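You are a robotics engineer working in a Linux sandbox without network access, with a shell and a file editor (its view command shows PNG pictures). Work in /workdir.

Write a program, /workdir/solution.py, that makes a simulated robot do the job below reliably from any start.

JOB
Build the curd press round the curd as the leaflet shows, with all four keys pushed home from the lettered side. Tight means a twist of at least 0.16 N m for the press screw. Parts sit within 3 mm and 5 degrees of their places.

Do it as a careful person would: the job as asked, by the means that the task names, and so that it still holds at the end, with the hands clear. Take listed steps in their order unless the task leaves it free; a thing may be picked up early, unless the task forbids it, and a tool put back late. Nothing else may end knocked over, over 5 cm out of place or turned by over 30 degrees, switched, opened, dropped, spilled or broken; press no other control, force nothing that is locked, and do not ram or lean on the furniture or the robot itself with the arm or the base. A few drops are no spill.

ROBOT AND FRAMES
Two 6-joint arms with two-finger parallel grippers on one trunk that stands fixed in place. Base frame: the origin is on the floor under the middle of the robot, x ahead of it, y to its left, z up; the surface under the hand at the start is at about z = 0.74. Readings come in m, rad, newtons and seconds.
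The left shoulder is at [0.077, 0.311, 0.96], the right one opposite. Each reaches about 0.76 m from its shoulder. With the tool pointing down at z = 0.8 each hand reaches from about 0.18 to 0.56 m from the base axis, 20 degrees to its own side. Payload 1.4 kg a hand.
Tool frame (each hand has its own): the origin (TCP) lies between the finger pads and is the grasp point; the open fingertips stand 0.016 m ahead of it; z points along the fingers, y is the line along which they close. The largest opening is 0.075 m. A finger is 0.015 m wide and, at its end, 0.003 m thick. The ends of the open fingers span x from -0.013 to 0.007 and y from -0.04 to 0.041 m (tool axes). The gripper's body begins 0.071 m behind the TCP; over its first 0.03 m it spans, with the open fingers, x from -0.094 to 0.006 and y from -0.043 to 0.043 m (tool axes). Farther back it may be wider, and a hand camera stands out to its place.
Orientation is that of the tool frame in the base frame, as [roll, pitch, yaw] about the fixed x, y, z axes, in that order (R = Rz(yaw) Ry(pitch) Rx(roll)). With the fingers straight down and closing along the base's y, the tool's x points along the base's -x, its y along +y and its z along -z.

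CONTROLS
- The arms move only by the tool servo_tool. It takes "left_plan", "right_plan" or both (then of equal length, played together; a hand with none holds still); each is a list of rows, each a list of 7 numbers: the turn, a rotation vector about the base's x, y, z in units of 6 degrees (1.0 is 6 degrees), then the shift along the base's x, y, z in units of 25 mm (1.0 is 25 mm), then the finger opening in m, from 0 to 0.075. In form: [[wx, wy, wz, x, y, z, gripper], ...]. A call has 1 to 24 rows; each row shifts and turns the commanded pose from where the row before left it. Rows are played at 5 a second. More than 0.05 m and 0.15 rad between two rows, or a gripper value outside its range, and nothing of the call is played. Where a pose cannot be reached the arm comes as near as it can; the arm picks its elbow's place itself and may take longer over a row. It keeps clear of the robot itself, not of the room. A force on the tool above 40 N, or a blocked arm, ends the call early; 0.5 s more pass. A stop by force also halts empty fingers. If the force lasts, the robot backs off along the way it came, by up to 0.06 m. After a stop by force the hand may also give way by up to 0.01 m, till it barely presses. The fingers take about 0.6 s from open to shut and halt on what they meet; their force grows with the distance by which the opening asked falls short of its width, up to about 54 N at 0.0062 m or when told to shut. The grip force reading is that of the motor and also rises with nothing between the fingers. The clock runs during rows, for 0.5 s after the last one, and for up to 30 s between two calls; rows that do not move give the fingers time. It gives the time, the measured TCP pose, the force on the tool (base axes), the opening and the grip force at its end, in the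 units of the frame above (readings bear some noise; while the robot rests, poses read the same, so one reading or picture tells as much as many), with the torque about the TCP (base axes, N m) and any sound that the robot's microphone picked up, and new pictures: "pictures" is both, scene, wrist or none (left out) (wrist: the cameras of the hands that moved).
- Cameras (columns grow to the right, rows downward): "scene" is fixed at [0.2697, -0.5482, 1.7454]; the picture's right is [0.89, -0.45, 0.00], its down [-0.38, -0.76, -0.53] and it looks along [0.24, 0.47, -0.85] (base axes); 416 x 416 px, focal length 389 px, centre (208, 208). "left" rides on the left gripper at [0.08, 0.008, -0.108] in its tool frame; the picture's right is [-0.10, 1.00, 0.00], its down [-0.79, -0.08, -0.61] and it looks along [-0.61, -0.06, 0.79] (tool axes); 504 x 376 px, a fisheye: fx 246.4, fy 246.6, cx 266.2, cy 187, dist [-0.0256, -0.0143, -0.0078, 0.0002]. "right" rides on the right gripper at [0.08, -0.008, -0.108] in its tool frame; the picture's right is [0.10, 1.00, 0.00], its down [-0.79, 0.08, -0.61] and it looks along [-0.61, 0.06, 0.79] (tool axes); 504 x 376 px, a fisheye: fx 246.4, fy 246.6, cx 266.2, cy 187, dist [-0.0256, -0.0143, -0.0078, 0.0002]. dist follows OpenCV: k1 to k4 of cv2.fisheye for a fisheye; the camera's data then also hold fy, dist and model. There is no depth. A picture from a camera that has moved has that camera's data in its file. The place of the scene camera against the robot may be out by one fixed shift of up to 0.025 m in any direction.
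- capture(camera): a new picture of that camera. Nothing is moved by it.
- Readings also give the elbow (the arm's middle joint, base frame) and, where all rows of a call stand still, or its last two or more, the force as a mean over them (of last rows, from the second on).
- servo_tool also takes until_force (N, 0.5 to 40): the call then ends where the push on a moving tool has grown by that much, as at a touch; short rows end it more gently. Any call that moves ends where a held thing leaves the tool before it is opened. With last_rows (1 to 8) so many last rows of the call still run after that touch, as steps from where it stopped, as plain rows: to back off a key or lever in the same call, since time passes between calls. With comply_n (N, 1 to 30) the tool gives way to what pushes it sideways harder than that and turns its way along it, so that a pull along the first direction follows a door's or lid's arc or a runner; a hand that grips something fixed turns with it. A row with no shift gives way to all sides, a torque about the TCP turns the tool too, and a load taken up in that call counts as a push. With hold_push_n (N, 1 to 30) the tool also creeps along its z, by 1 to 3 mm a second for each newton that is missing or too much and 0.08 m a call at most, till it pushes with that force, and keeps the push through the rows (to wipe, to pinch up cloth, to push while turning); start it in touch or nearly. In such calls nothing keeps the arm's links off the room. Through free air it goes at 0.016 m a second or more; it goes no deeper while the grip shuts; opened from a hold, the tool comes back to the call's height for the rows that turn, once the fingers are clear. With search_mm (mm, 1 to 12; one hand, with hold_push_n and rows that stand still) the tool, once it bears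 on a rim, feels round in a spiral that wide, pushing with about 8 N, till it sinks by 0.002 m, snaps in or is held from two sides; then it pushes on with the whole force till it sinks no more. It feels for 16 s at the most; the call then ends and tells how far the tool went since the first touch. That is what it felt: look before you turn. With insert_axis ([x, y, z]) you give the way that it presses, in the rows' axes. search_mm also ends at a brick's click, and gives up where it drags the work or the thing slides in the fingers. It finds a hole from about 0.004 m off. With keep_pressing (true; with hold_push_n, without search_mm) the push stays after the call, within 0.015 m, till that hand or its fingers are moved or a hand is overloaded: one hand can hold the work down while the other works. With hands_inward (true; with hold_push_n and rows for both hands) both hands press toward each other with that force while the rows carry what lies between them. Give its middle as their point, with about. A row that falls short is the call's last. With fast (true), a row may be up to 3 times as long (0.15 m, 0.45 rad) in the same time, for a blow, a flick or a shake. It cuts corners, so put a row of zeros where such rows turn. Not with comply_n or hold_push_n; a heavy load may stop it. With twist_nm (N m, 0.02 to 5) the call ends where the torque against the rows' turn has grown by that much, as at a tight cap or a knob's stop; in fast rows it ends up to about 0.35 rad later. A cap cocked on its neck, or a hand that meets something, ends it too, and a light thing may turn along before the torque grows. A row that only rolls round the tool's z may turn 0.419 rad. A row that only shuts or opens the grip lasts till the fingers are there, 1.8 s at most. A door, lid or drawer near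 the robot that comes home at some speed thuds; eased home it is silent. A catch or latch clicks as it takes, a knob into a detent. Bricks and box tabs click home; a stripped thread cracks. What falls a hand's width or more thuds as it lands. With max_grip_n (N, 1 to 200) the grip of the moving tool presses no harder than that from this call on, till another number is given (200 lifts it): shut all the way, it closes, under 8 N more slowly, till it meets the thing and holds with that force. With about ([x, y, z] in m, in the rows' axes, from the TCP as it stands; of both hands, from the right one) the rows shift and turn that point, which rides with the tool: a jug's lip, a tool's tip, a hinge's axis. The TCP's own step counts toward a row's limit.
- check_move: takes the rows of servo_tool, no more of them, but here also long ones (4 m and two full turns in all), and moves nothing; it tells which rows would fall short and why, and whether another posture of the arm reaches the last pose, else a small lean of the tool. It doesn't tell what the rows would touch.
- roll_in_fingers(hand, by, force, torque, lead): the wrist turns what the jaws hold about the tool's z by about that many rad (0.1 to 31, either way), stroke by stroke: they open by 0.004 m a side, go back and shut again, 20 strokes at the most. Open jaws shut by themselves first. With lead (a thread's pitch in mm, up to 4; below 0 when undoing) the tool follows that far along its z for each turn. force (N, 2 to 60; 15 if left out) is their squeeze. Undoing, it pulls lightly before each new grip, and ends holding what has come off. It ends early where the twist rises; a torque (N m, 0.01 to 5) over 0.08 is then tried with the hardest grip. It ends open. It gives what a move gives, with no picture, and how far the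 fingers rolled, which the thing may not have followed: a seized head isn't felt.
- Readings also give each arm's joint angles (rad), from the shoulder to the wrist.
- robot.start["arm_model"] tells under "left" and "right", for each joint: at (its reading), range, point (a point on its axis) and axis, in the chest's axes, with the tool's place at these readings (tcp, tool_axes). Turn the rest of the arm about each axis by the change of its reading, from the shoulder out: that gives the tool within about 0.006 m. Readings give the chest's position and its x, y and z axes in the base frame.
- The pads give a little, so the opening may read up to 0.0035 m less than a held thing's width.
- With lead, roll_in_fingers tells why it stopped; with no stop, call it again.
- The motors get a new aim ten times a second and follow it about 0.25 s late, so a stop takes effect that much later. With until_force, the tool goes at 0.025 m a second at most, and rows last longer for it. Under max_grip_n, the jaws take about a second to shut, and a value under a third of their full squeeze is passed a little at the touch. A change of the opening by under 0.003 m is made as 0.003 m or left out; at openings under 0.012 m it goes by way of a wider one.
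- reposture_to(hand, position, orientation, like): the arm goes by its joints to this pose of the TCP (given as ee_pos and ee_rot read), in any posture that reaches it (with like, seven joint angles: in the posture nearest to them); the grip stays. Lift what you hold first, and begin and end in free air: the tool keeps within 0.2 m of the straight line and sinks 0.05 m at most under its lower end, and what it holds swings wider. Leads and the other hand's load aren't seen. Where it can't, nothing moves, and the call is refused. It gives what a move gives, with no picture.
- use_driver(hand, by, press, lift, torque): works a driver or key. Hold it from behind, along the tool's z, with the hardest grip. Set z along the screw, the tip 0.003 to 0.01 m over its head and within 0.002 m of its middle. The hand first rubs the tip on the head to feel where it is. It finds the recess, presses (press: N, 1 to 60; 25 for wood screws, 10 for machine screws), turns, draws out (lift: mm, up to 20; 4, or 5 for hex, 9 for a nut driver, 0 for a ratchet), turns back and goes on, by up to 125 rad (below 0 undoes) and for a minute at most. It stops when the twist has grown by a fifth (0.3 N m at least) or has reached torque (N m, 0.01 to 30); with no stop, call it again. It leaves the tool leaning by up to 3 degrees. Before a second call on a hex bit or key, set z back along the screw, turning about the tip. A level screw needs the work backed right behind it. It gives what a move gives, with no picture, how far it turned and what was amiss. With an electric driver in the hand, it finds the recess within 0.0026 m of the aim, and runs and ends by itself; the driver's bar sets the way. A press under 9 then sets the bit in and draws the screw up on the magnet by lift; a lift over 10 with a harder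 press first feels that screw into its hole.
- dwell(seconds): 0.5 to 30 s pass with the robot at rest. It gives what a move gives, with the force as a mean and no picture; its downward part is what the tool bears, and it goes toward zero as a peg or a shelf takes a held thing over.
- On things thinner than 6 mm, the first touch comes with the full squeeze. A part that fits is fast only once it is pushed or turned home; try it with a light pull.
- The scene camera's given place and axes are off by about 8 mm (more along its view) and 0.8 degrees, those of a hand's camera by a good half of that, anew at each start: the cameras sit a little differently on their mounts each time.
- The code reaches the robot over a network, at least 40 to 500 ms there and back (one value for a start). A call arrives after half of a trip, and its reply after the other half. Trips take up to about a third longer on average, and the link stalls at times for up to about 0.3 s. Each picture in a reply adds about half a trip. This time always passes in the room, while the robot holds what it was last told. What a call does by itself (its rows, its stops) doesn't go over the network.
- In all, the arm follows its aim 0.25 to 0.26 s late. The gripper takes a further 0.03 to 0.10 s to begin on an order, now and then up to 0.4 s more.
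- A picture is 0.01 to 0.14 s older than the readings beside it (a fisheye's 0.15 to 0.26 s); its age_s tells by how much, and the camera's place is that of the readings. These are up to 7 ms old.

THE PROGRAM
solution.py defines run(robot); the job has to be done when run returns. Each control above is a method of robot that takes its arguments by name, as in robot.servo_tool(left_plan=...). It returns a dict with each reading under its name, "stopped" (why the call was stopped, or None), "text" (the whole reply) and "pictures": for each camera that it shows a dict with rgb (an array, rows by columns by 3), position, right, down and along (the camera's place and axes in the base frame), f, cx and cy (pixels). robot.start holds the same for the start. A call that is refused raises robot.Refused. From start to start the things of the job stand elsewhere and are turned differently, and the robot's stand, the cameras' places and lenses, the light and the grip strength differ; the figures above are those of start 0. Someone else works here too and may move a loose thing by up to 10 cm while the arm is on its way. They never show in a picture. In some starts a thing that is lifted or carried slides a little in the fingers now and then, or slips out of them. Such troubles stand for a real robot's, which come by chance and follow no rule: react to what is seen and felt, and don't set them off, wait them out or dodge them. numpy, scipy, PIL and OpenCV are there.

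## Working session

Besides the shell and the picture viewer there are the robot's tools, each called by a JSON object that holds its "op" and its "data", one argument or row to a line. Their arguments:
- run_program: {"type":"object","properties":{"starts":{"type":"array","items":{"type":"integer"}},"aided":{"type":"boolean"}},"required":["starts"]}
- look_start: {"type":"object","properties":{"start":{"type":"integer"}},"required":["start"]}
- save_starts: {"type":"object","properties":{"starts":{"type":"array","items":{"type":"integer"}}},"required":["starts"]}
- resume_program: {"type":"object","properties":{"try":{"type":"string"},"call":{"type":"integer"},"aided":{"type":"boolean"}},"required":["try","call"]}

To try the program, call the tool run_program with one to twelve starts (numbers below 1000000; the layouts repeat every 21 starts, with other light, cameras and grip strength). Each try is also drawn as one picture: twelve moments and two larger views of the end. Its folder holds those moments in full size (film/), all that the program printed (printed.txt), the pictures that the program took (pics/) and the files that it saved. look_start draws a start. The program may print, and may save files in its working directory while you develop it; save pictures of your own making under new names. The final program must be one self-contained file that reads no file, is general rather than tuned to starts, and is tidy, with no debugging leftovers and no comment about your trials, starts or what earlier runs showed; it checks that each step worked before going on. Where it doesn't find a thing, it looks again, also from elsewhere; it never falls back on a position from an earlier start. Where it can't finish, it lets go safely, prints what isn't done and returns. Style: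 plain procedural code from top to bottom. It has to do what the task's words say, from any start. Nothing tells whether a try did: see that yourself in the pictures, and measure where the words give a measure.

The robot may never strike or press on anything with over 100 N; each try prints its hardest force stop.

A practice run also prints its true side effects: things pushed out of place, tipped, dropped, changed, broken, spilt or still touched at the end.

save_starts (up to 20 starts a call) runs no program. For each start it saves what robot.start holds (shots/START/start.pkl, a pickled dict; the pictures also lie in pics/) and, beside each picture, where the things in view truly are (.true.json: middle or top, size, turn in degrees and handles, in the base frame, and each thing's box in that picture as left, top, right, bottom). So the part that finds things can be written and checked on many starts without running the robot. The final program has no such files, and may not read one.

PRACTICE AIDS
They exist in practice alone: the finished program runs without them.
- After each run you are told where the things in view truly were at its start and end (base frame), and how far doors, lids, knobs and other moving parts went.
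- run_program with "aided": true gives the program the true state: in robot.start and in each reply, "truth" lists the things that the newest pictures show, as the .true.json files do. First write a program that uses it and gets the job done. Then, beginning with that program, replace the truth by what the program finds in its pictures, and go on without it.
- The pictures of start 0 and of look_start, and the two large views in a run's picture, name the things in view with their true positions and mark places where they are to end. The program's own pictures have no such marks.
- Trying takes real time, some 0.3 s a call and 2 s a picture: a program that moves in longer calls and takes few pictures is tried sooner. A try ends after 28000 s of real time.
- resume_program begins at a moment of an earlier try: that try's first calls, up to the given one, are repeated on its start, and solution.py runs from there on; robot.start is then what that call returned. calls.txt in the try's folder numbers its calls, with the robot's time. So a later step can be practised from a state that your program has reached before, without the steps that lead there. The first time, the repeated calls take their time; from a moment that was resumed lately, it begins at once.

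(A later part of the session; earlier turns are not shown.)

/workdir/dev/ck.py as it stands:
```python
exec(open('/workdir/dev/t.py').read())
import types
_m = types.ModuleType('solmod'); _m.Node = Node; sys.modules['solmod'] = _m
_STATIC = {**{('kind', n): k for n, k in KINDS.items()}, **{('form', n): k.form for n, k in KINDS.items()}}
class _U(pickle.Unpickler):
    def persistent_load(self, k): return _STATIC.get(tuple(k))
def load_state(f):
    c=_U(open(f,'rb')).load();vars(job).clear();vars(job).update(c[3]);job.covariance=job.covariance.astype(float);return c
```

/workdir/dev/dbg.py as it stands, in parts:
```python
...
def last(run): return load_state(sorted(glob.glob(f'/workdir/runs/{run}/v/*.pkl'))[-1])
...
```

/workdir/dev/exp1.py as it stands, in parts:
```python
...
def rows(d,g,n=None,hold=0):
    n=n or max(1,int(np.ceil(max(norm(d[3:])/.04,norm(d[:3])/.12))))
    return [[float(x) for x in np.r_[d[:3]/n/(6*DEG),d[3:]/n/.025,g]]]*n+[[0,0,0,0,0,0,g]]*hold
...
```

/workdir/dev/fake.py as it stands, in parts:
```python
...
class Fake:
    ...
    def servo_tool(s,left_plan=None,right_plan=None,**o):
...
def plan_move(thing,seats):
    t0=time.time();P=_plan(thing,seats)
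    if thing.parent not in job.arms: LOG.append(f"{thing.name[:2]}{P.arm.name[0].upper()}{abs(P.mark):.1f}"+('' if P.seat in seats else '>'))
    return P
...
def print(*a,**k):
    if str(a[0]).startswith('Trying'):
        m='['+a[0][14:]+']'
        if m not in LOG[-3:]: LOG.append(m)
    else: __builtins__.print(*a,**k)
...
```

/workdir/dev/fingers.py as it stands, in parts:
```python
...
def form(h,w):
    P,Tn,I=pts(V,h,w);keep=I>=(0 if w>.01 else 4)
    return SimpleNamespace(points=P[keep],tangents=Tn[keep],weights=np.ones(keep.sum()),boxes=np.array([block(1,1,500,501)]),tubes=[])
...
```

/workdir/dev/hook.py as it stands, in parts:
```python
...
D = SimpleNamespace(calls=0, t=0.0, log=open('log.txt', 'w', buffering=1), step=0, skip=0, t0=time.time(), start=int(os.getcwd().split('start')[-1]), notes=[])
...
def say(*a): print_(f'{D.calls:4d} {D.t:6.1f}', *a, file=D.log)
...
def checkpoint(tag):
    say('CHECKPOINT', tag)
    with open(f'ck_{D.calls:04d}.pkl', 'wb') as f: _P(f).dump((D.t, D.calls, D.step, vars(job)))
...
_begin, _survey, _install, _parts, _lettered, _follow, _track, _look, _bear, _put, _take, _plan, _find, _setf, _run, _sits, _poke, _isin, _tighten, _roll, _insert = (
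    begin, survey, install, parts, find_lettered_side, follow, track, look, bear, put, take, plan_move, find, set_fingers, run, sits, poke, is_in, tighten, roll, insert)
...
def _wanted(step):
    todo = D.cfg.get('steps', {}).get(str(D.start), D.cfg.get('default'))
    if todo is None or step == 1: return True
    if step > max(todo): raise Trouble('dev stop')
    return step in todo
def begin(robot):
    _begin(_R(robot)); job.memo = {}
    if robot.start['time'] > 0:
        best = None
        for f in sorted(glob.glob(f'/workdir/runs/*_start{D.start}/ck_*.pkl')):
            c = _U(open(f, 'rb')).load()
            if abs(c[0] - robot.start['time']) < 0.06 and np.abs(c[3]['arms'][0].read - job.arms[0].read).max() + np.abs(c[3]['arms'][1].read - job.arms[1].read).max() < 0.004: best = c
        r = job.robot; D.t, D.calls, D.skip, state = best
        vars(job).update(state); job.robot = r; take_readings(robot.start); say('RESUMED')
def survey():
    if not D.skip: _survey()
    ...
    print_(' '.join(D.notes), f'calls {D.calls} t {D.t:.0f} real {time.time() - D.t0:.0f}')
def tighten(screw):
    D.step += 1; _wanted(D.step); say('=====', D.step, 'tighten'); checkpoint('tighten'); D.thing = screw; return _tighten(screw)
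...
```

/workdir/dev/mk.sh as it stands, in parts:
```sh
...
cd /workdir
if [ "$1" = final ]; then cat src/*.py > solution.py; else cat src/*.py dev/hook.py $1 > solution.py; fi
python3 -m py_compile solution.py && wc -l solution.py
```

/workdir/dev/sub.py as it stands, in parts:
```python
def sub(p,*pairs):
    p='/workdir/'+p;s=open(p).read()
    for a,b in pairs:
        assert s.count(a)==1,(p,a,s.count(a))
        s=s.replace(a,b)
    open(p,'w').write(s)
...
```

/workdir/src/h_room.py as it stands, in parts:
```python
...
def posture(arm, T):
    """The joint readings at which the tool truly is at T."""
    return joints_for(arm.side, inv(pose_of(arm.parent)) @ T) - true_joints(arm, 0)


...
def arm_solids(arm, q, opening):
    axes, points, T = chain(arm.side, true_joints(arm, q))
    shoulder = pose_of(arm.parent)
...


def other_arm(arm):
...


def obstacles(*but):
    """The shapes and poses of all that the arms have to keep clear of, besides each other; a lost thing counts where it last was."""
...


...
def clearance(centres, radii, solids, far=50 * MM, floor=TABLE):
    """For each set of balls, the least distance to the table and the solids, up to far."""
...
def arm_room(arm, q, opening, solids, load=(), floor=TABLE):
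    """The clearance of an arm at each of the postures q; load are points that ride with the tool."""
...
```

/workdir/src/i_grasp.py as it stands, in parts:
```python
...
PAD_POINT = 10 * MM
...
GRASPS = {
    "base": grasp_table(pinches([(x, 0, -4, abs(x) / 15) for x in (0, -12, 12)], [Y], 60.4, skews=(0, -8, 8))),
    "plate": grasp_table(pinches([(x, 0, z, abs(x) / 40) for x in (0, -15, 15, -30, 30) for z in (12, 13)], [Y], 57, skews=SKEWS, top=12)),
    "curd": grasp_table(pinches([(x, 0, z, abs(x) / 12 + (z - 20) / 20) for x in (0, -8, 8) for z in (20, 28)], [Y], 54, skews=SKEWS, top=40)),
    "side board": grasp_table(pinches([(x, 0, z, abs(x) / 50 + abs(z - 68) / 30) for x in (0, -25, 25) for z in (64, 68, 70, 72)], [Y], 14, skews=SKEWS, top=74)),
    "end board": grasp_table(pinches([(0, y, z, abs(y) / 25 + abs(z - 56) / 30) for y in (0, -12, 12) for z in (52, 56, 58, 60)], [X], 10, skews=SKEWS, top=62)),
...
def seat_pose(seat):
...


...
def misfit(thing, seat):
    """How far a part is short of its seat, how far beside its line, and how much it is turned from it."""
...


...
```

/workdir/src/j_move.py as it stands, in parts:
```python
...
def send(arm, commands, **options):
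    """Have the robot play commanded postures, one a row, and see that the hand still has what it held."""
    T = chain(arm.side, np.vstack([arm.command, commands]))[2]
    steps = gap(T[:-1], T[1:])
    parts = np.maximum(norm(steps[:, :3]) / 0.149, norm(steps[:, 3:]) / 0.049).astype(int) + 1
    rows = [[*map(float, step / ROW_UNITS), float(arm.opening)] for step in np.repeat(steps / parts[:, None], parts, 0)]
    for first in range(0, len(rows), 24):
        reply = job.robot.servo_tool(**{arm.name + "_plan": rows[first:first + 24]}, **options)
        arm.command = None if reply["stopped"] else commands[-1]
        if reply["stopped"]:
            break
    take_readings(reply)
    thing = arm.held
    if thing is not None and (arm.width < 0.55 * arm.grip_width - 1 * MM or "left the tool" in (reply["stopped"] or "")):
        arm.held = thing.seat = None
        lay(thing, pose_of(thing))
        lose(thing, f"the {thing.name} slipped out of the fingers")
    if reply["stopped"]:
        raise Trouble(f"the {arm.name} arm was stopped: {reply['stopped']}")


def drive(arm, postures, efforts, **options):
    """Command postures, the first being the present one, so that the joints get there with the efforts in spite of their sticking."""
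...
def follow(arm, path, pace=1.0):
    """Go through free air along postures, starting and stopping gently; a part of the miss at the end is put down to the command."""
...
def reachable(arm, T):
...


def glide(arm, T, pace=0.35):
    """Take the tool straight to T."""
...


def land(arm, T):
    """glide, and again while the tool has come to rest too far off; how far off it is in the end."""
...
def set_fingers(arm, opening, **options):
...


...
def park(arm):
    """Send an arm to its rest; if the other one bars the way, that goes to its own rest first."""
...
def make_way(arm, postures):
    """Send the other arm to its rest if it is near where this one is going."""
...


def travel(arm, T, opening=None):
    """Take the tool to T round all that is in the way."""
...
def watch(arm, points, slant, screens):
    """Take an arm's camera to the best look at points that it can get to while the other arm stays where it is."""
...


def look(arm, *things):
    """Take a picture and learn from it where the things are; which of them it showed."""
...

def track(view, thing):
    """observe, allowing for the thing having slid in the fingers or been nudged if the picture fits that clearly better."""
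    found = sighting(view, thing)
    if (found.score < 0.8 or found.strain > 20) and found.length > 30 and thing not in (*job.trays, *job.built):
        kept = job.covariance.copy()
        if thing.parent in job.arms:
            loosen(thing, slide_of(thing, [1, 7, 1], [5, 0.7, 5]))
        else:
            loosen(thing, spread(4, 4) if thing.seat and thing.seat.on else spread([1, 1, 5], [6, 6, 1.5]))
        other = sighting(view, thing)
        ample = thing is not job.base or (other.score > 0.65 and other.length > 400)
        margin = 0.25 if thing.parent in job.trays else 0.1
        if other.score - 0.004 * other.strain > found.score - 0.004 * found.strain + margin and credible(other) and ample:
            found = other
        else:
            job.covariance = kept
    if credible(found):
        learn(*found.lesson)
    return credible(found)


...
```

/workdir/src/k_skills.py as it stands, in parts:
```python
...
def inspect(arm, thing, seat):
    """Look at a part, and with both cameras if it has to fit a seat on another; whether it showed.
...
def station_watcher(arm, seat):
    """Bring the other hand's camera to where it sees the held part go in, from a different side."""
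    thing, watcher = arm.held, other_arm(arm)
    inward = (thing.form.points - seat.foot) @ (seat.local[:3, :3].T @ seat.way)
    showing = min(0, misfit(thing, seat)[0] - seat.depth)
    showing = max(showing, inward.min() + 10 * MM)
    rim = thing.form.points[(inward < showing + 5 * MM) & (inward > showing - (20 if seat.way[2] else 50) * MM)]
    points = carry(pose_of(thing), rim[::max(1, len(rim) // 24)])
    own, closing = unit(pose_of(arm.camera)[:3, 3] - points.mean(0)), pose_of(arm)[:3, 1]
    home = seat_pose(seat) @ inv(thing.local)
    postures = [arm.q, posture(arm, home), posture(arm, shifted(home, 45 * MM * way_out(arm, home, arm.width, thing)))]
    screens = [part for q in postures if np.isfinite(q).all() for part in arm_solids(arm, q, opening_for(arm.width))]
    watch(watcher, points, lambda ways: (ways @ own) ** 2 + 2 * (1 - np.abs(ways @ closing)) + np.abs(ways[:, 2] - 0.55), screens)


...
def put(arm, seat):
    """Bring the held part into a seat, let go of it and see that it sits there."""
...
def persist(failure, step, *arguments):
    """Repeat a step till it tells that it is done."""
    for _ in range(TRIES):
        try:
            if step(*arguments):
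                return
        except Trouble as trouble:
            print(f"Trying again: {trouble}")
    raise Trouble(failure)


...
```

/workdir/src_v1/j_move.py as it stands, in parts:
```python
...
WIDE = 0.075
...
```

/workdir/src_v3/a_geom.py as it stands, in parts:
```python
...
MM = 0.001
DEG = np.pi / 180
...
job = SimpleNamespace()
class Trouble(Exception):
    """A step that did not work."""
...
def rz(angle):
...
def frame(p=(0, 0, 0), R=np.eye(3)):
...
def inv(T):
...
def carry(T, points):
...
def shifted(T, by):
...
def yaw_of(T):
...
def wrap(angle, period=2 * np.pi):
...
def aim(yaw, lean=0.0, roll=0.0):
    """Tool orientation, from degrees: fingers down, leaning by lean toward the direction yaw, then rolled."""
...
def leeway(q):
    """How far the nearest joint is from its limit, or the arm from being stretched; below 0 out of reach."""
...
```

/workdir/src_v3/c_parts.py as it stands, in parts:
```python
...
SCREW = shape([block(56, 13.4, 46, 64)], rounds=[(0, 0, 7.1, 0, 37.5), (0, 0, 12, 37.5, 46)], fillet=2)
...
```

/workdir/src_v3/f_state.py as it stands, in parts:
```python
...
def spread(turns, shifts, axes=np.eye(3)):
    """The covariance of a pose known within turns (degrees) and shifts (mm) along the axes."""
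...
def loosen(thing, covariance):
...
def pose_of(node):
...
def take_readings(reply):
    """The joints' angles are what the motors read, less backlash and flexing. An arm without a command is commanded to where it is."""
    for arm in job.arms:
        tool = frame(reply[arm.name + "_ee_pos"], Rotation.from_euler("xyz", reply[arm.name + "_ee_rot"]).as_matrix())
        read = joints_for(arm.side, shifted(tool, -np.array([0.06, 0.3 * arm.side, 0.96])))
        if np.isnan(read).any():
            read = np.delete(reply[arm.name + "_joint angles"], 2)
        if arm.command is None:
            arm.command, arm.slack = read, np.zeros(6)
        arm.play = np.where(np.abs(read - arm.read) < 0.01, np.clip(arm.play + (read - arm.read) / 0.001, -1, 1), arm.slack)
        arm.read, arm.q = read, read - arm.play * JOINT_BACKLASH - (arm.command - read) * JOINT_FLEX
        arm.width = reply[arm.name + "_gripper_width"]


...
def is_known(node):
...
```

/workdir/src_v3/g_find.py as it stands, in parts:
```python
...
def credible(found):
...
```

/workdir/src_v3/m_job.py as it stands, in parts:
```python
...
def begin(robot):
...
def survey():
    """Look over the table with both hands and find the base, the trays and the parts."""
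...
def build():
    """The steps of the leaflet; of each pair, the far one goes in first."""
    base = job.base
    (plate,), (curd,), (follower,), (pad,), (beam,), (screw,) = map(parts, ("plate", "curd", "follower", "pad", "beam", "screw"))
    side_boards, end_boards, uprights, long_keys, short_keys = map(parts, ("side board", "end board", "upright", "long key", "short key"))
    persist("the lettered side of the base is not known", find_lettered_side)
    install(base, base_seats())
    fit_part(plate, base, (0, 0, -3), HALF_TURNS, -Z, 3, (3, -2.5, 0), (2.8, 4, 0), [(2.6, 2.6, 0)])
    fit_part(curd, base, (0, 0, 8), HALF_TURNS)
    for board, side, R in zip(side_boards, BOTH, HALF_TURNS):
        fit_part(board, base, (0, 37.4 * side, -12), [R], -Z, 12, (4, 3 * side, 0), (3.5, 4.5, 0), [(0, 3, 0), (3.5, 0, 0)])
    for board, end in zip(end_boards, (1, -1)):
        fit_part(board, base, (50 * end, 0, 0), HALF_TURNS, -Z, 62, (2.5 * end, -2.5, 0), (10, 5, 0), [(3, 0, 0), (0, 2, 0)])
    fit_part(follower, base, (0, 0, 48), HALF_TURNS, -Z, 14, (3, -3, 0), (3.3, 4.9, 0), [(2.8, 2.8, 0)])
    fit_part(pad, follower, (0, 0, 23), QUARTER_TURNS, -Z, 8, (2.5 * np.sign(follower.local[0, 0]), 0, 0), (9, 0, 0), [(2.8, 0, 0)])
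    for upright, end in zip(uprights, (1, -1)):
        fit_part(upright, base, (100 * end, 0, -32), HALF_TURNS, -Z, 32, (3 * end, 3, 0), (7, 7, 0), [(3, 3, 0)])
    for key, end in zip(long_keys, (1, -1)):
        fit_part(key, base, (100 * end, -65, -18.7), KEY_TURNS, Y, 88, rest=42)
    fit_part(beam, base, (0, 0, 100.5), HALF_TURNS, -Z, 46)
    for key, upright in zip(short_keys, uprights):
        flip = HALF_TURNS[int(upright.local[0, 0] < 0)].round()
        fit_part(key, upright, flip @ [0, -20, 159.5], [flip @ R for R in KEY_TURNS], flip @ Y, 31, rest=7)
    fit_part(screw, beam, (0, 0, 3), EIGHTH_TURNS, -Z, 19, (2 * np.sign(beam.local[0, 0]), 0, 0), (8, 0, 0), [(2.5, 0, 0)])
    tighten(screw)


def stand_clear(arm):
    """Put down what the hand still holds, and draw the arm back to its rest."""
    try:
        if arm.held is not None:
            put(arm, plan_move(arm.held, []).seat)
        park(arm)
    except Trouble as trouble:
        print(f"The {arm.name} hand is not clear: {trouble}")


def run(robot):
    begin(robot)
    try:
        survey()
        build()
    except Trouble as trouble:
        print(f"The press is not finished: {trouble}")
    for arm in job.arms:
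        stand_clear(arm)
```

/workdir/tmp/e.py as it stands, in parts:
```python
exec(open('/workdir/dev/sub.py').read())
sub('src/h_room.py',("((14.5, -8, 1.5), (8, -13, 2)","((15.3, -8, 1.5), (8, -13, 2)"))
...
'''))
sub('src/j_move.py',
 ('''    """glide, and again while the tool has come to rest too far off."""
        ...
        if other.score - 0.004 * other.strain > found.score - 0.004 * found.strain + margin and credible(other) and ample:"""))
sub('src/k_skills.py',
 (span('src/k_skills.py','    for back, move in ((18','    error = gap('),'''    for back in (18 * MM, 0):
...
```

```bash
cd /workdir; cat dev/sub.py; cat > src/l_screw.py <<'EOF'


# ---------------------------------------------------------------- turning the screw

HANDLE = 58 * MM * Z
PITCH = 2 * MM
FORK = 18 * MM
PLAY = 18 * DEG
TIGHT = 0.3
STROKES = 24


def fork_pose(screw, R):
    return frame(carry(pose_of(screw), HANDLE), R) @ frame(-PAD_POINT * Z)


def over_pad(screw):
    """How far the screw's tip is above the place of the pad's top."""
    return (inv(pose_of(job.base)) @ pose_of(screw))[2, 3] - 91 * MM


def plan_strokes(screw):
    """The arm, and its tool's orientation at the start of a stroke, that leave most room to roll half a turn round the handle."""
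    options, solids = [], obstacles(screw)
    for arm, lean, swing in itertools.product(job.arms, range(10, 36, 5), (-20, 0, 20)):
        outward = pose_of(screw)[:3, 3] - pose_of(arm.parent)[:3, 3]
        R = aim(np.arctan2(outward[1], outward[0]) / DEG + swing, lean) @ rz(np.arange(-140, 141, 10) * DEG)
        q = posture(arm, np.array([shifted(fork_pose(screw, R), height * Z) for height in (10 * MM, -over_pad(screw) - 5 * MM)]))
        free = leeway(q).min(0)
        marks = np.full(len(R), -np.inf)
        marks[free > 0.02] = np.minimum(free[free > 0.02] / 0.15, 1) + np.minimum(arm_room(arm, q[1, free > 0.02], WIDE, solids) / (5 * MM), 1)
        options += [(marks[k:k + 21].min() - lean / 30, arm, R[k]) for k in range(len(R) - 20)]
    mark, arm, R = max(options, key=lambda option: option[0])
    if not np.isfinite(mark):
        raise Trouble("no hand can turn the screw")
    return arm, R


def handle_roll(screw, R):
    """The roll from R, within half a turn, at which the fingers lie along the screw's handle."""
    along = R.T @ pose_of(screw)[:3, 0]
    return wrap(np.arctan2(along[1], along[0]) - 80 * DEG, np.pi) + 80 * DEG


def roll_of(arm, R):
    """How far the tool is rolled from R."""
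    return wrap(yaw_of(R.T @ pose_of(arm)[:3, :3]) - np.pi / 2) + np.pi / 2


def roll_path(arm, screw, R, end):
    start = roll_of(arm, R)
    angles = np.linspace(start, end, int(abs(end - start) / 0.145) + 2)[1:]
    return np.vstack([arm.q, reachable(arm, fork_pose(screw, R @ rz(angles)))])


def roll(arm, screw, R, end):
    """Roll the fingers, which lie loosely round the handle; a stop, as when they come off it, leaves them as they are."""
    postures = roll_path(arm, screw, R, end)
    try:
        drive(arm, postures, 0 * postures, twist_nm=TIGHT)
    except Trouble:
        arm.opening = arm.width


def stroke(arm, screw, R):
    """Turn the screw as far as the wrist goes, in short steps when it nears the pad; whether it has become tight."""
    start, firm = roll_of(arm, R), 0
    step = 2 * np.pi if over_pad(screw) > 3 * MM else 10 * DEG
    set_fingers(arm, FORK)
    for _ in range(40):
        roll(arm, screw, R, min(roll_of(arm, R) + (3 * DEG if firm else step), np.pi + PLAY))
        firm = firm + 1 if arm.twist > TIGHT else 0
        if firm == 2 or (not firm and roll_of(arm, R) > np.pi + PLAY - 4 * DEG):
            break
    turned = max(roll_of(arm, R) - PLAY - start, 0)
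    screw.local = screw.local @ frame(-turned / (2 * np.pi) * PITCH * Z, rz(-turned))
    loosen(screw, spread([0.3, 0.3, 8], [0.2, 0.2, 0.5]))
    roll(arm, screw, R, roll_of(arm, R) - PLAY)
    set_fingers(arm, WIDE)
    return firm == 2


def tighten(screw):
    """Turn the screw down, half a turn at a time, till it bears on the pad and is tight; the other hand's camera watches."""
    arm, R = plan_strokes(screw)
    T = fork_pose(screw, R @ rz(handle_roll(screw, R)))
    make_way(arm, reachable(arm, T)[None])
    travel(arm, shifted(T, 35 * MM * Z), 40 * MM)
    screens = [part for q in posture(arm, fork_pose(screw, R @ rz(np.arange(0, 3.6, 0.5)))) for part in arm_solids(arm, q, WIDE)]
    watch(other_arm(arm), carry(pose_of(screw), SCREW.points[::20]), lambda ways: 2 * np.abs(ways[:, 2] - 0.3), screens)
    inspect(arm, screw, screw.seat)
    land(arm, fork_pose(screw, R @ rz(handle_roll(screw, R))))
    for _ in range(STROKES):
        tight = stroke(arm, screw, R) and over_pad(screw) < 3 * MM
        if tight or over_pad(screw) < -8 * MM:
            break
        follow(arm, roll_path(arm, screw, R, 0))
        inspect(arm, screw, screw.seat)
        if abs(handle_roll(screw, R)) > 8 * DEG:
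            follow(arm, roll_path(arm, screw, R, handle_roll(screw, R)))
    glide(arm, shifted(pose_of(arm), 30 * MM * Z))
    return tight
EOF
python3 - <<'EOF'
exec(open('dev/sub.py').read())
sub('src/f_state.py', ('''        arm.width = reply[arm.name + "_gripper_width"]''', '''        arm.width, arm.twist = reply[arm.name + "_gripper_width"], reply[arm.name + "_ft_torque"][2]'''))
sub('src/k_skills.py', ('''    showing = min(0, misfit(thing, seat)[0] - seat.depth)
    showing = max(showing, inward.min() + 10 * MM)
    rim = thing.form.points[(inward < showing + 5 * MM) & (inward > showing - (20 if seat.way[2] else 50) * MM)]
''', '''    span = (10 if seat.way[2] else 25) * MM
    off = np.abs(inward - min(0, misfit(thing, seat)[0] - seat.depth) + span)
    rim = thing.form.points[off <= max(span, off.min()) + 1 * MM]
'''),
('''        except Trouble as trouble:
            print(f"Trying again: {trouble}")''', '''        except (Trouble, np.linalg.LinAlgError) as trouble:
            print(f"Trying again: {trouble}")'''))
sub('src/j_move.py', ('''        reply = job.robot.servo_tool(**{arm.name + "_plan": rows[first:first + 24]}, **options)
        arm.command = None if reply["stopped"] else commands[-1]
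        if reply["stopped"]:
            break
    take_readings(reply)
''', '''        try:
            reply = job.robot.servo_tool(**{arm.name + "_plan": rows[first:first + 24]}, **options)
        except job.robot.Refused as refusal:
            raise Trouble(f"a move of the {arm.name} arm was refused: {refusal}") from refusal
        if reply["stopped"]:
            break
    arm.command = None if reply["stopped"] else commands[-1]
    take_readings(reply)
'''),
('''def track(view, thing):''', '''def buried(thing, T):
    """Whether a part at T would reach into the part that has its seat."""
    if thing.seat is None or thing.seat.on is None:
        return False
    holder = [(thing.seat.on.form, pose_of(thing.seat.on))]
    there, seated = clearance(carry(np.array([T, seat_pose(thing.seat)]), thing.form.points), 0, holder)
    return there < min(seated, 0) - 2 * MM


def track(view, thing):'''),
('''        ample = thing is not job.base or (other.score > 0.65 and other.length > 400)
''', '''        sound = not buried(thing, other.pose) and (thing is not job.base or (other.score > 0.65 and other.length > 400))
'''), ('credible(other) and ample', 'credible(other) and sound'))
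sub('src/m_job.py', ('[(3, 0, 0), (0, 2, 0)]', '[(3, 0, 0), (0, 0.8, 0)]'),
('''    tighten(screw)
''', '''    persist("the screw does not become tight", tighten, screw)
'''))
s=open('src/m_job.py').read()
i=s.index('def stand_clear')
s=s[:i]+'''def stand_clear(arm):
    """Put down what the hand still holds, and draw the arm back to its rest."""
    if arm.held is not None:
        put(arm, plan_move(arm.held, []).seat)
    park(arm)
    return True


def run(robot):
    begin(robot)
    try:
        survey()
        build()
    except (Trouble, np.linalg.LinAlgError) as trouble:
        left_over = [thing.name for thing in job.things if thing.name in GRASPS and thing not in (job.base, *job.built)]
        print(f"The press is not finished: {trouble}. Not in place: {', '.join(left_over) or 'nothing'}. The screw is not tightened.")
    for arm in job.arms:
        try:
            persist(f"The {arm.name} hand is not clear.", stand_clear, arm)
        except Trouble as trouble:
            print(trouble)
'''
open('src/m_job.py','w').write(s)
s=open('dev/hook.py').read()
i=s.index('def tighten(screw):')
s=s[:i]+'''TIGHT = D.cfg.get('tight', TIGHT); STROKES = D.cfg.get('strokes', STROKES)
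def tighten(screw):
    if D.step == 18 and D.cfg.get('tight'): return True
    D.step = 18; _wanted(D.step); say('=====', D.step, 'tighten'); checkpoint('tighten'); D.thing = screw; return _tighten(screw)
def roll(arm, screw, R, end):
    a = roll_of(arm, R); _roll(arm, screw, R, end); L = D.last
    say('roll', round(a / DEG), round(end / DEG), round(roll_of(arm, R) / DEG, 1), 'w', round(arm.width / MM, 1), 'g', L[arm.name + '_gripper_force'], 'ft', L[arm.name + '_ft_torque'], L[arm.name + '_contact_force'], 'h', round(over_pad(screw) / MM, 1))
    if D.cfg.get('tight') and arm.twist > 0.13 and end > a: look(other_arm(arm), job.base); say('   truth', [(t['name'][-5:], t['centre'], t['yaw']) for t in D.last.get('truth', []) if t['name'] in ('press base', 'press screw', 'thrust pad', 'press follower', 'press beam')])
'''
s=s.replace("        vars(job).update(state); job.robot = r; take_readings(robot.start); say('RESUMED')", "        vars(job).update(state); job.robot = r; take_readings(robot.start); say('RESUMED')\n        for t in job.things: vars(t).setdefault('awkward', False); vars(t).setdefault('origin', pose_of(t) if is_known(t) else None)")
open('dev/hook.py','w').write(s)
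EOF
cat src/g_find.py | sed -n '1,40p'; cat dev/fake.py
```

```text
def sub(p,*pairs):
    p='/workdir/'+p;s=open(p).read()
    for a,b in pairs:
        assert s.count(a)==1,(p,a,s.count(a))
        s=s.replace(a,b)
    open(p,'w').write(s)
def span(p,a,b=None):
    s=open('/workdir/'+p).read();return s[s.index(a):s.index(b) if b else None]


# ---------------------------------------------------------------- finding things

# Each colour in log(red / green), log(green / blue) and log brightness: its mean, its scatter, and how the first two go with the third.
COLOURS = {
    "pale": ((0.15, 0.32, 5.11), (0.045, 0.07, 0.28), (-0.22, -0.35)),
    "oak": ((0.32, 0.56, 4.69), (0.065, 0.11, 0.45), (-0.26, -0.24)),
    "walnut": ((0.45, 0.45, 4.13), (0.11, 0.12, 0.5), (-0.14, -0.09)),
    "white": ((0.05, 0.12, 5.25), (0.04, 0.05, 0.26), (-0.1, -0.26)),
    "red": ((0.82, 0.29, 4.31), (0.16, 0.11, 0.4), (-0.22, -0.18)),
    "blue": ((-0.2, -0.16, 4.62), (0.14, 0.11, 0.4), (-0.06, 0.05)),
    "brass": ((0.3, 1.1, 4.52), (0.09, 0.22, 0.4), (-0.29, -0.42)),
    "black": ((0.09, 0.13, 3.9), (0.07, 0.09, 0.45), (0.0, -0.05)),
    "green": ((-0.21, 0.18, 5.02), (0.07, 0.06, 0.4), (0.15, -0.15))}
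PASSES_FOR = {"pale": {"oak": 0.4, "white": 0.8}, "oak": {"pale": 0.5, "walnut": 0.4}, "walnut": {"oak": 0.25, "red": 0.2}, "white": {"pale": 0.1}}


def likeness(rgb, colour):
    """How much pixels look like a colour, from 0 to 1."""
    logs = np.log(np.asarray(rgb, np.float32) + 12)
    a, b, bright = logs[..., 0] - logs[..., 1], logs[..., 1] - logs[..., 2], logs.mean(-1)
    odds = {}
    for name, (mean, scatter, slope) in COLOURS.items():
        c = bright - mean[2]
        square = ((a - mean[0] - slope[0] * c) / scatter[0]) ** 2 + ((b - mean[1] - slope[1] * c) / scatter[1]) ** 2 + (c / scatter[2]) ** 2
        odds[name] = (1 + square / 12) ** -7.5 / float(np.prod(scatter)) ** 0.5
    return sum(odds[name] * share for name, share in {colour: 1.0, **PASSES_FOR.get(colour, {})}.items()) / sum(odds.values())


def colour_match(view, thing, T):
    """How well the colour of a thing shows on its visible faces."""
    skin = thing.form.skin[::max(1, len(thing.form.skin) // 400)]
    if thing in job.trays:
        rim = thing.kind.form.points[thing.kind.form.points[:, 2] > -0.1 * MM]
        inner, outer = (pixels(view, carry(inv(view.pose) @ T, rim * scale)) for scale in (0.95, 1.09))
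        both = is_clear(view, inner) & is_clear(view, outer)
        return float(np.mean(likeness(sample(view.rgb, inner), "pale") * likeness(sample(view.rgb, outer), "green") * both) / max(both.mean(), 0.1))
    skin = skin[skin[:, 2] > 46 * MM] if thing.form is SCREW else skin
    for form, place in [(thing.form, T)] + in_the_way(thing, view):
# kinematic stand-in for the robot: checks planning and control flow, no pictures
exec(open('/workdir/dev/study.py').read().split('H2=')[0])
class Fake:
    def __init__(s,start):
        s.start=start;s.T={h:read_pose(start,h) for h in HANDS};s.w={h:.075 for h in HANDS};s.t=0;s.calls=0;s.pics=0
    def servo_tool(s,left_plan=None,right_plan=None,**o):
        for h,p in zip(HANDS,(left_plan,right_plan)):
            for r in p or []:
                six=np.array(r[:6])*ROW_UNITS;assert norm(six[:3])<.15 and norm(six[3:])<.05
                s.T[h]=nudged(s.T[h],six);s.w[h]=r[6] if r[6]>0 else s.width;s.t+=.2
        s.t+=.8;s.calls+=1;r={'stopped':None}
        for h in HANDS:
            r[h+'_ee_pos']=s.T[h][:3,3];r[h+'_ee_rot']=Rotation.from_matrix(s.T[h][:3,:3]).as_euler('xyz');r[h+'_gripper_width']=s.w[h]
            r[h+'_contact_force']=r[h+'_ft_torque']=[0,0,0];r[h+'_joint angles']=None
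        return r
JOINT_FLEX=JOINT_FLEX*0;JOINT_BACKLASH=JOINT_BACKLASH*0;JOINT_STICKING=JOINT_STICKING*1e-3;JOINT_STIFFNESS=JOINT_STIFFNESS*1e4
LOG=[]
def look(arm,*things):
    job.robot.pics+=1;return [t for t in things if is_known(t)]
def observe(v,t): pass
def keyhole_signs(v,b): return [(1,5)]
_take=take
def take(arm,thing,grasp):
    job.robot.width=grasp.width[0];_take(arm,thing,grasp)
_plan=plan_move
def plan_move(thing,seats):
    t0=time.time();P=_plan(thing,seats)
    if thing.parent not in job.arms: LOG.append(f"{thing.name[:2]}{P.arm.name[0].upper()}{abs(P.mark):.1f}"+('' if P.seat in seats else '>'))
    return P
_poke=poke
def poke(key):
    job.robot.width=0;_poke(key);LOG.append('poke')
_bv=best_view
def best_view(arm,points,slant,screens=()):
    c,T=_bv(arm,points,slant,screens)
    if len(screens): LOG.append(f'w{c:.1f}')
    return c,T
_install=install
def install(thing,seats):
    only=os.environ.get('ONLY')
    if only and thing.name not in only.split(','):
        attach(thing,seats[0].on,seats[0].local,np.zeros((6,6)));thing.seat=seats[0];return
    try: _install(thing,seats)
    except Trouble:
        LOG.append('FAIL');attach(thing,seats[0].on,seats[0].local,np.zeros((6,6)));thing.seat=seats[0]
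        for a in job.arms: a.held=None
def print(*a,**k):
    if str(a[0]).startswith('Trying'):
        m='['+a[0][14:]+']'
        if m not in LOG[-3:]: LOG.append(m)
    else: __builtins__.print(*a,**k)
def setup(s,flip=False):
    by=world(s);R=Fake(survey(s)[0]);job.robot=R;job.base=by['base'][0];job.trays.sort(key=lambda t:t.name)
    if flip: job.base.local=job.base.local@frame(R=rz(np.pi))
    for a in job.arms: a.q_seen,a.command,a.opening,a.slack=a.q,a.q,WIDE,np.zeros(6)
    if 'pad' not in by: t=add_thing('pad',1);t.lost=False;t.local=frame([.4,.25,.75])
    if 'screw' not in by: t=add_thing('screw',-1);t.lost=False;t.local=frame([.39,-.35,.7615],rz(1.0)@ON_SIDE)
    for t in parts('pad'): lay(t,t.local)
    return R
if __name__=='__main__':
    for s in map(int,sys.argv[1:]):
        t0=time.time();LOG.clear();R=setup(s%100,s>=100)
        build()
        print(s,' '.join(LOG),f'| {R.t:.0f}s {R.calls}c {R.pics}p cpu{time.time()-t0:.0f}',flush=True)
```

```bash
cd /workdir; grep -h "PRINT" runs/017_*/log.txt runs/016_*/log.txt | cut -c13- | sort | uniq -c | sort -rn | head -30; grep -n "not where it was\|lies otherwise" runs/01[4-7]_*/log.txt | cut -c1-120; sed -n '1,/^H2=/p' dev/study.py | cut -c1-220; ls runs/017_start3 | head -5; cat dev/dbg.py | cut -c1-200
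```

```text
     12 PRINT Trying again: no hand can take the pad to its place
      9 PRINT Trying again: no hand can take the screw to its place
      7 PRINT Trying again: the end board has not stayed in its place
      5 PRINT Trying again: the plate did not go in
      5 PRINT Trying again: the curd did not go in
      5 PRINT Trying again: no hand can take the upright to its place
      4 PRINT Trying again: the upright did not go in
      4 PRINT Trying again: the follower is not where it was
      3 PRINT The press is not finished: the pad could not be put in its place
      2 PRINT Trying again: the right arm is held up
      2 PRINT Trying again: the pad did not go in
      2 PRINT Trying again: the follower has not stayed in its place
      2 PRINT Trying again: the curd is not where it was
      2 PRINT Trying again: the curd has not stayed in its place
      2 PRINT The press is not finished: the upright could not be put in its place
      2 PRINT The press is not finished: the screw could not be put in its place
      2 PRINT The press is not finished: the end board could not be put in its place
      2 PRINT The press is not finished: dev stop
      2 PRINT The left hand is not clear: no hand can take the pad to its place
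      1 PRINT Trying again: the upright slipped out of the fingers
      1 PRINT Trying again: the screw is not where it was
      1 PRINT Trying again: the plate is not where it was
      1 PRINT Trying again: the plate has not stayed in its place
      1 PRINT Trying again: the long key has not gone home
      1 PRINT Trying again: the left arm is held up
      1 PRINT Trying again: the follower slipped out of the fingers
      1 PRINT Trying again: the end board lies otherwise than was thought
      1 PRINT Trying again: the end board is not where it was
      1 PRINT Trying again: the end board did not go in
      1 PRINT Trying again: the curd slipped out of the fingers
runs/014_start0/log.txt:143: 102  218.7 PRINT Trying again: the curd is not where it was
runs/014_start2/log.txt:57:  40   91.8 PRINT Trying again: the plate is not where it was
runs/014_start4/log.txt:19:  15   53.5 PRINT The press is not finished: the base is not where it was
runs/016_start0/log.txt:53:  36   98.8 PRINT Trying again: the plate is not where it was
runs/016_start0/log.txt:161: 116  269.4 PRINT Trying again: the curd is not where it was
runs/016_start2/log.txt:26:  18   56.4 PRINT Trying again: the base is not where it was
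runs/016_start3/log.txt:129:  92  201.3 PRINT Trying again: the follower is not where it was
runs/016_start6/log.txt:149: 110  251.4 PRINT Trying again: the beam is not where it was
runs/017_start3/log.txt:323: 233  496.2 PRINT Trying again: the follower is not where it was
runs/017_start4/log.txt:91:  64  151.1 PRINT Trying again: the curd is not where it was
runs/017_start6/log.txt:267: 194  436.1 PRINT Trying again: the end board lies otherwise than was thought
runs/017_start6/log.txt:285: 208  459.9 PRINT Trying again: the end board is not where it was
runs/017_start6/log.txt:335: 244  532.8 PRINT Trying again: the follower is not where it was
runs/017_start6/log.txt:346: 251  551.0 PRINT Trying again: the follower is not where it was
runs/017_start7/log.txt:896: 655 1252.3 PRINT Trying again: the screw is not where it was
exec(open('/workdir/dev/det.py').read().split('def detect_all')[0])
def world(s):
    S=survey(s);fresh(S[0]);job.trays=[];by={}
    for n,T,tilt in truth_poses(S):
        t=add_thing(NAME[n]);t.local=T;t.lost=False;t.tilt=tilt;by.setdefault(t.name,[]).append(t)
        if 'tray' in t.name: job.trays.append(t)
    for t in job.things:
        if t.name in('curd','plate','follower','beam') and t.tilt>2: t.local=settled(t,t.local)[0]
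        if 'key' in t.name: t.local=frame(carry(t.local,middle_of(t.form)),job.trays[1].local[:3,:3]@rz(-np.pi/2))@frame(-middle_of(t.form))
    return by
H2=[rz(0),rz(np.pi)];H4=[rz(k*np.pi/2) for k in range(4)];K4=[ry(k*np.pi/2) for k in range(4)]
calls.txt
ck_0014.pkl
ck_0026.pkl
ck_0035.pkl
ck_0043.pkl
exec(open('/workdir/dev/ck.py').read())
exec('def why'+open('/workdir/dev/study.py').read().split('def why')[1])
import glob,collections
def last(run): return load_state(sorted(glob.glob(f'/workdir/runs/{run}/v/*.pkl'))[-1])
def named(n): return [t for t in job.things if t.name==n]
def reasons(arm,thing,T,col='tool'):
    tb=GRASPS[thing.name];c=collections.Counter()
    for G,w in zip(getattr(tb,col),tb.width):
        if (T@G)[2,2]<-.3:
            r=why(arm,T@G,opening_for(w),[thing])
            if r.startswith('IK'): c['IK']+=1
            else:
                p=r.split(' ',2); c['ok' if float(p[1])>-1 and float(p[0][2:])>.03 else 'lw' if float(p[1])>-1 else p[2]]+=1
    return c.most_common(8)
def scene():
    for t in known_things(): print(t.name,(carry(pose_of(t),middle_of(t.form))/MM).round(),round(yaw_of(pose_of(t))/DEG),'lost'*t.lost,end='; ')
    print()
```

```bash
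cd /workdir; sed -n '40,300p' src/g_find.py
```

```text
    for form, place in [(thing.form, T)] + in_the_way(thing, view):
        skin = skin[~hidden_by(form.boxes, carry(inv(place), view.pose[:3, 3]), carry(inv(place) @ T, skin), 0)]
    uv = pixels(view, carry(inv(view.pose) @ T, skin))
    uv = uv[is_clear(view, uv)]
    return float(likeness(sample(view.rgb, uv), thing.kind.colour).mean()) if len(uv) else 0.0


def silhouette(form, R, level):
    """Points round the outline, seen from above, of what reaches up to level, from the shape's middle; and their outward directions."""
    area = np.zeros((1000, 1000), np.uint8)
    boxes = (corners_of(form.boxes) - middle_of(form)) @ R.T
    for corners in boxes[boxes[..., 2].max(1) - boxes[..., 2].min() >= level * MM]:
        cv2.fillConvexPoly(area, cv2.convexHull(np.round(corners[:, :2] * 2000 + 500).astype(np.int32)), 1)
    ring = max(cv2.findContours(area, cv2.RETR_EXTERNAL, cv2.CHAIN_APPROX_NONE)[0], key=len)[:, 0]
    along = np.roll(ring, -3, 0) - np.roll(ring, 3, 0)
    some = np.linspace(0, len(ring), 36, endpoint=False).astype(int) + len(ring) // 72
    return (ring[some] - 500) / 2000, np.arctan2(along[some, 0], -along[some, 1])


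def accounted_for(view):
    """Where a picture shows the room beyond the table, or parts that are already known."""
    covered = np.zeros_like(view.clear)
    green = cv2.morphologyEx((likeness(view.rgb, "green") > 0.7).astype(np.uint8), cv2.MORPH_OPEN, np.ones((5, 5)))
    patches = [p for p in cv2.findContours(green, cv2.RETR_EXTERNAL, cv2.CHAIN_APPROX_SIMPLE)[0] if cv2.contourArea(p) > 2500]
    if patches:
        table = cv2.fillConvexPoly(covered.copy(), cv2.convexHull(np.vstack(patches)), 1)
        covered = 1 - cv2.dilate(table, np.ones((25, 25)))
    for thing in known_things():
        if thing not in job.trays:
            for box in thing.form.boxes:
                points = carry(inv(view.pose) @ pose_of(thing), np.stack(np.meshgrid(*np.linspace(*box, 3).T), -1).reshape(-1, 3))
                if points[:, 2].min() > 0:
                    cv2.fillConvexPoly(covered, cv2.convexHull(np.round(pixels(view, points)).astype(np.int32)), 1)
    return covered


def top_view(view, plane, cell, colour):
    """For a grid of points on a level: how much an edge shows there in each of twelve directions, and how much a colour."""
    uv = pixels(view, carry(inv(view.pose), plane))
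    clear = (cv2.erode(is_clear(view, uv).astype(np.uint8), np.ones((3, 3))) > 0) & (sample(view.taken, uv) == 0)
    rgb = sample(cv2.GaussianBlur(view.rgb, (0, 0), max(0.5, 0.3 * cell / MM)), uv).astype(np.float32)
    channels = cv2.transform(rgb, MIX)
    channels /= cv2.GaussianBlur(channels[..., 0], (0, 0), 2.0)[..., None] + 40
    du, dv = (cv2.Scharr(channels, -1, *order, scale=1 / 32) for order in ((1, 0), (0, 1)))
    cosine, sine = (du * du - dv * dv).sum(-1), (2 * du * dv).sum(-1)
    strength = np.hypot(cosine, sine) + (0.6 * EDGE_FLOOR) ** 2
    edges = [np.maximum(cosine * float(np.cos(2 * a)) + sine * float(np.sin(2 * a)), 0) / strength for a in np.arange(12) * np.pi / 12]
    return [np.where(clear, cv2.blur(edge ** 3, (3, 3)), 0.2) for edge in edges], np.where(clear, likeness(rgb, colour), 0.3)


def guesses(view, kind, R, levels, period, region, count):
    """The places within region where a top view of the picture looks most like a kind of part lying as R."""
    size = norm(kind.form.high - kind.form.low)
    cell = float(np.clip(size / 60, 1.5 * MM, 5 * MM))
    rim = int(size / 2 / cell) + 4
    xs, ys = (np.arange(a - rim * cell, b + rim * cell, cell) for a, b in zip(*region))
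    yaws = np.arange(0, period, np.clip(4 * cell / size / DEG, 3, 10)) * DEG
    merit = np.zeros((len(yaws), (len(ys) - 2 * rim) // 2, (len(xs) - 2 * rim) // 2), np.float32)

    def at(image, offset):
        j, i = rim + np.round(offset).astype(int)
        return image[i::2, j::2][:merit.shape[1], :merit.shape[2]]

    for level in levels:
        plane = np.stack(np.broadcast_arrays(xs[None], ys[:, None], (TABLE + TRAY) / 2 + level * MM), -1)
        edges, colour = top_view(view, plane, cell, kind.colour)
        points, outward = silhouette(kind.form, R, level)
        for total, yaw in zip(merit, yaws):
            for point, a in zip(points @ rz(yaw)[:2, :2].T / cell, outward + yaw):
                step = 2 * np.array([np.cos(a), np.sin(a)])
                total += at(edges[round(a / np.pi * 12) % 12], point) + 0.6 * at(colour, point - step) - 0.4 * at(colour, point + step)
    found = []
    for _ in range(count):
        k, i, j = np.unravel_index(merit.argmax(), merit.shape)
        point = plane[rim + 2 * i, rim + 2 * j]
        sight = point - view.pose[:3, 3]
        point = point + sight / sight[2] * (ground(point[None])[0] - (TABLE + TRAY) / 2) * (size < 0.28)
        found.append((merit[k, i, j] / len(levels), frame(point, rz(yaws[k]) @ R) @ frame(-middle_of(kind.form))))
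        merit[np.abs(wrap(yaws - yaws[k], period * DEG)) < 20 * DEG, max(0, i - 2):i + 3, max(0, j - 2):j + 3] = 0
    return found


def ground(points):
    """The height of the table or tray under points."""
    height = np.full(len(points), TABLE)
    for tray in job.trays:
        if tray.local is not None:
            height[(np.abs(carry(inv(tray.local), points))[:, :2] <= tray.form.high[:2]).all(1)] = TRAY
    return height


def settled(thing, T):
    """The pose in which a thing comes to rest from T, and how closely that is known."""
    form = thing.form
    if thing in job.trays or form is BASE:
        return frame([*T[:2, 3], TABLE + 45 * MM if form is BASE else TRAY], rz(yaw_of(T))), (0.2, 0.5)
    body = np.vstack([form.points, form.skin])
    centre = -8 * MM * Y if "key" in thing.name else 44 * MM * Z if form is SCREW else middle_of(form)
    for _ in range(3):
        points = carry(T, body)
        need = ground(points) - points[:, 2]
        arms = (points - carry(T, centre))[need > need.max() - 20 * MM]
        need = need[need > need.max() - 20 * MM]
        some = slice(None, None, max(1, len(need) // 250))
        tilt_x, tilt_y, rise = linprog([0, 0, 1], -np.column_stack([arms[:, 1], -arms[:, 0], np.ones(len(arms))])[some], -need[some],
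                                       bounds=[(-0.12, 0.12)] * 2 + [(None, None)]).x
        T = shifted(pivot(carry(T, centre), [tilt_x, tilt_y, 0]) @ T, rise * Z)
        if np.hypot(tilt_x, tilt_y) < 0.01:
            break
    heights = ground(np.vstack([carry(T, body) + 3 * MM * way for way in (X, -X, Y, -Y)]))
    return T, (5, 2.5) if np.ptp(heights) > 0 or form is SCREW else (1.5, 0.7) if "key" in thing.name else (0.4, 0.5)


def lay(thing, T, yaw_doubt=4, place_doubt=5):
    """Believe that a thing lies at rest about at T. The pad is alike at both ends and all round: its top is taken to be toward the robot."""
    if thing.form is PAD and abs(T[2, 2]) < 0.7:
        T = frame(carry(T, middle_of(PAD)), rz(np.arctan2(T[0, 2], -T[1, 2]) % np.pi - np.pi) @ ON_SIDE) @ frame(-middle_of(PAD))
    T, (tilt_doubt, height_doubt) = settled(thing, T)
    M = lever(T[:3, 3] - carry(T, middle_of(thing.form)))
    attach(thing, None, T, M @ spread([tilt_doubt, tilt_doubt, yaw_doubt], [place_doubt, place_doubt, height_doubt]) @ M.T)


def overlaps(thing, T):
    """Whether a thing at T would share its room with another part."""
    points = carry(T, thing.form.skin[::max(1, len(thing.form.skin) // 200)])
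    return any(inside(carry(inv(pose_of(other)), points), other.form.boxes).mean() > 0.12
               for other in known_things() if other is not thing and other not in job.trays and other.form is not HOLDER)


def evidence(view, thing, found):
    """How well a fit bears out that the thing is there, from 0 to 1, and how much that counts."""
    whole = SimpleNamespace(**{**vars(view), "clear": np.ones_like(view.clear)})
    points, tangents, weights = outline(whole, thing.form, found.pose)
    if found.length < 25:
        return 0.0, 0.0
    share = found.length / max(found.length, weights @ drawn(view, found.pose, points, tangents)[2])
    sharpness = min(1.0, 0.3 / norm(found.pose[:3, 3] - view.pose[:3, 3]))
    return found.score * min(1.0, 0.4 + colour_match(view, thing, found.pose)) - 0.003 * found.strain, (share * sharpness) ** 2


def verdict(marks):
    score, weight = np.array(marks).T
    return (score @ weight + 0.03) / (weight.sum() + 0.15)


def confirm(thing, views):
    """Whether the views show a thing about where it is believed to be; if so its pose is learnt, else forgotten."""
    thing.mark = verdict([evidence(view, thing, sighting(view, thing)) for view in views])
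    if thing.mark < 0.33:
        thing.local = None
        return False
    for view in views:
        observe(view, thing)
    thing.lost = False
    return True


def find(thing, views, region, least=0.37, count=6):
    """Search the views for a thing within region; if it gets at least that mark, learn its pose."""
    options, parent, local, thing.local = [], thing.parent, thing.local, None
    for view in views:
        view.pose = pose_of(view.camera)
        view.taken = accounted_for(view)
        for rest in thing.kind.rests:
            options += [(merit, T, view) for merit, T in guesses(view, thing.kind, *rest, region, count)]
    best, tried = (0.0, None), []
    for _, T, view in sorted(options, key=lambda o: -o[0]):
        if len(tried) >= 2 * count or any(norm(gap(T, U)[3:]) < 4 * MM and norm(gap(T, U)[:3]) < 6 * DEG for U in tried):
            continue
        lay(thing, T)
        if overlaps(thing, thing.local):
            continue
        tried.append(T)
        found = sighting(view, thing)
        marks = [evidence(view, thing, found)]
        if marks[0][0] < max(0.3, best[0] - 0.1):
            continue
        lay(thing, found.pose, 1.5, 1.5)
        marks += [evidence(other, thing, sighting(other, thing)) for other in views if other is not view]
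        if verdict(marks) > best[0] and not overlaps(thing, thing.local):
            best = verdict(marks), thing.local
    thing.mark = best[0]
    if best[0] < least:
        attach(thing, parent, local, spread(2, 2))
        return False
    lay(thing, best[1], 2, 2)
    for view in views:
        observe(view, thing)
    thing.lost, thing.seat = False, None
    return True


def credible(found):
    return found.score > 0.45 and found.length > 30 and found.strain < 40


def observe(view, thing):
    """Learn from a picture where a thing is, if it shows about where it is believed to be."""
    found = sighting(view, thing)
    if credible(found):
        learn(*found.lesson)


def keep_view(arm):
    """The arm's newest picture, with its camera's pose as an unknown of its own, so that it stays of use."""
    view, here = arm.view, pose_of(arm.camera)
    view.camera = add_node(None, here, np.zeros((6, 6)))
    copy = np.eye(len(job.covariance))
    copy[view.camera.slot] = sensitivity(arm.camera, here[:3, 3])
    job.covariance = copy @ job.covariance @ copy.T
    return view


def add_thing(name, side=0):
    job.things.append(add_node(None, None, np.zeros((6, 6)), name=name, kind=KINDS[name], form=KINDS[name].form, seat=None,
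                               lost=True, side=side))
    return job.things[-1]


def find_tray(arm, tray, views):
    """Find a tray by its outline and its racked parts together, and then each of these parts in its rack."""
    racks = [(name, frame(np.array(place) * MM, R)) for name, place, R in RACKS[arm.name]]
    tray.form = laden(tray.kind.form, [(KINDS[name].form, T) for name, T in racks])
    found = find(tray, views[:1], side_region(arm, 0.3, 0.62, 0.15, 0.5))
    for view in views * found:
        get_bearings(view)
        observe(view, tray)
    tray.form = tray.kind.form
    if found:
        parts = [add_thing(name, arm.side) for name, _ in racks]
        for part, (_, T) in zip(parts, racks):
            attach(part, tray, T, spread([0.6, 0.6, 0.8], [1.2, 1.2, 0.4]))
        for part in parts:
            confirm(part, views)
    return found


def side_region(arm, near=0.24, far=0.68, inner=0.0, outer=0.6):
    return (near, min(inner * arm.side, outer * arm.side)), (far, max(inner * arm.side, outer * arm.side))


def keyhole_signs(view, base):
    """For each keyhole that a picture could show, on either side: a vote for the base's lettered side being its -y, and its weight."""
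    view.pose, T, votes = pose_of(view.camera), pose_of(base), []
    eye = carry(inv(T), view.pose[:3, 3])
    for end, side in itertools.product(BOTH, BOTH):
        hole = np.array([100 * end, 65 * side, -18.7]) * MM
        patch = hole + np.array([[[x + dx, 0, dz] for dx in (-2, 0, 2) for dz in (-2, 0, 2)] for x in (0, -11, 11)]) * MM
        uv = pixels(view, carry(inv(view.pose) @ T, patch))
        size = 9 * MM * side * unit(eye - hole)[1] / norm(eye - hole) * view.focal[0]
        hidden = any(hidden_by(form.boxes, carry(inv(U), view.pose[:3, 3]), carry(inv(U) @ T, hole[None]), 4 * MM)[0] for form, U in in_the_way(base, view))
        if size > 2.5 and is_clear(view, uv).all() and not hidden:
            light = sample(view.rgb, uv).mean((1, 2)) + 3
            votes.append((-side * np.clip((0.85 - light[0] / light[1:].min()) / 0.15, -1, 1), size - 2))
    return votes
```

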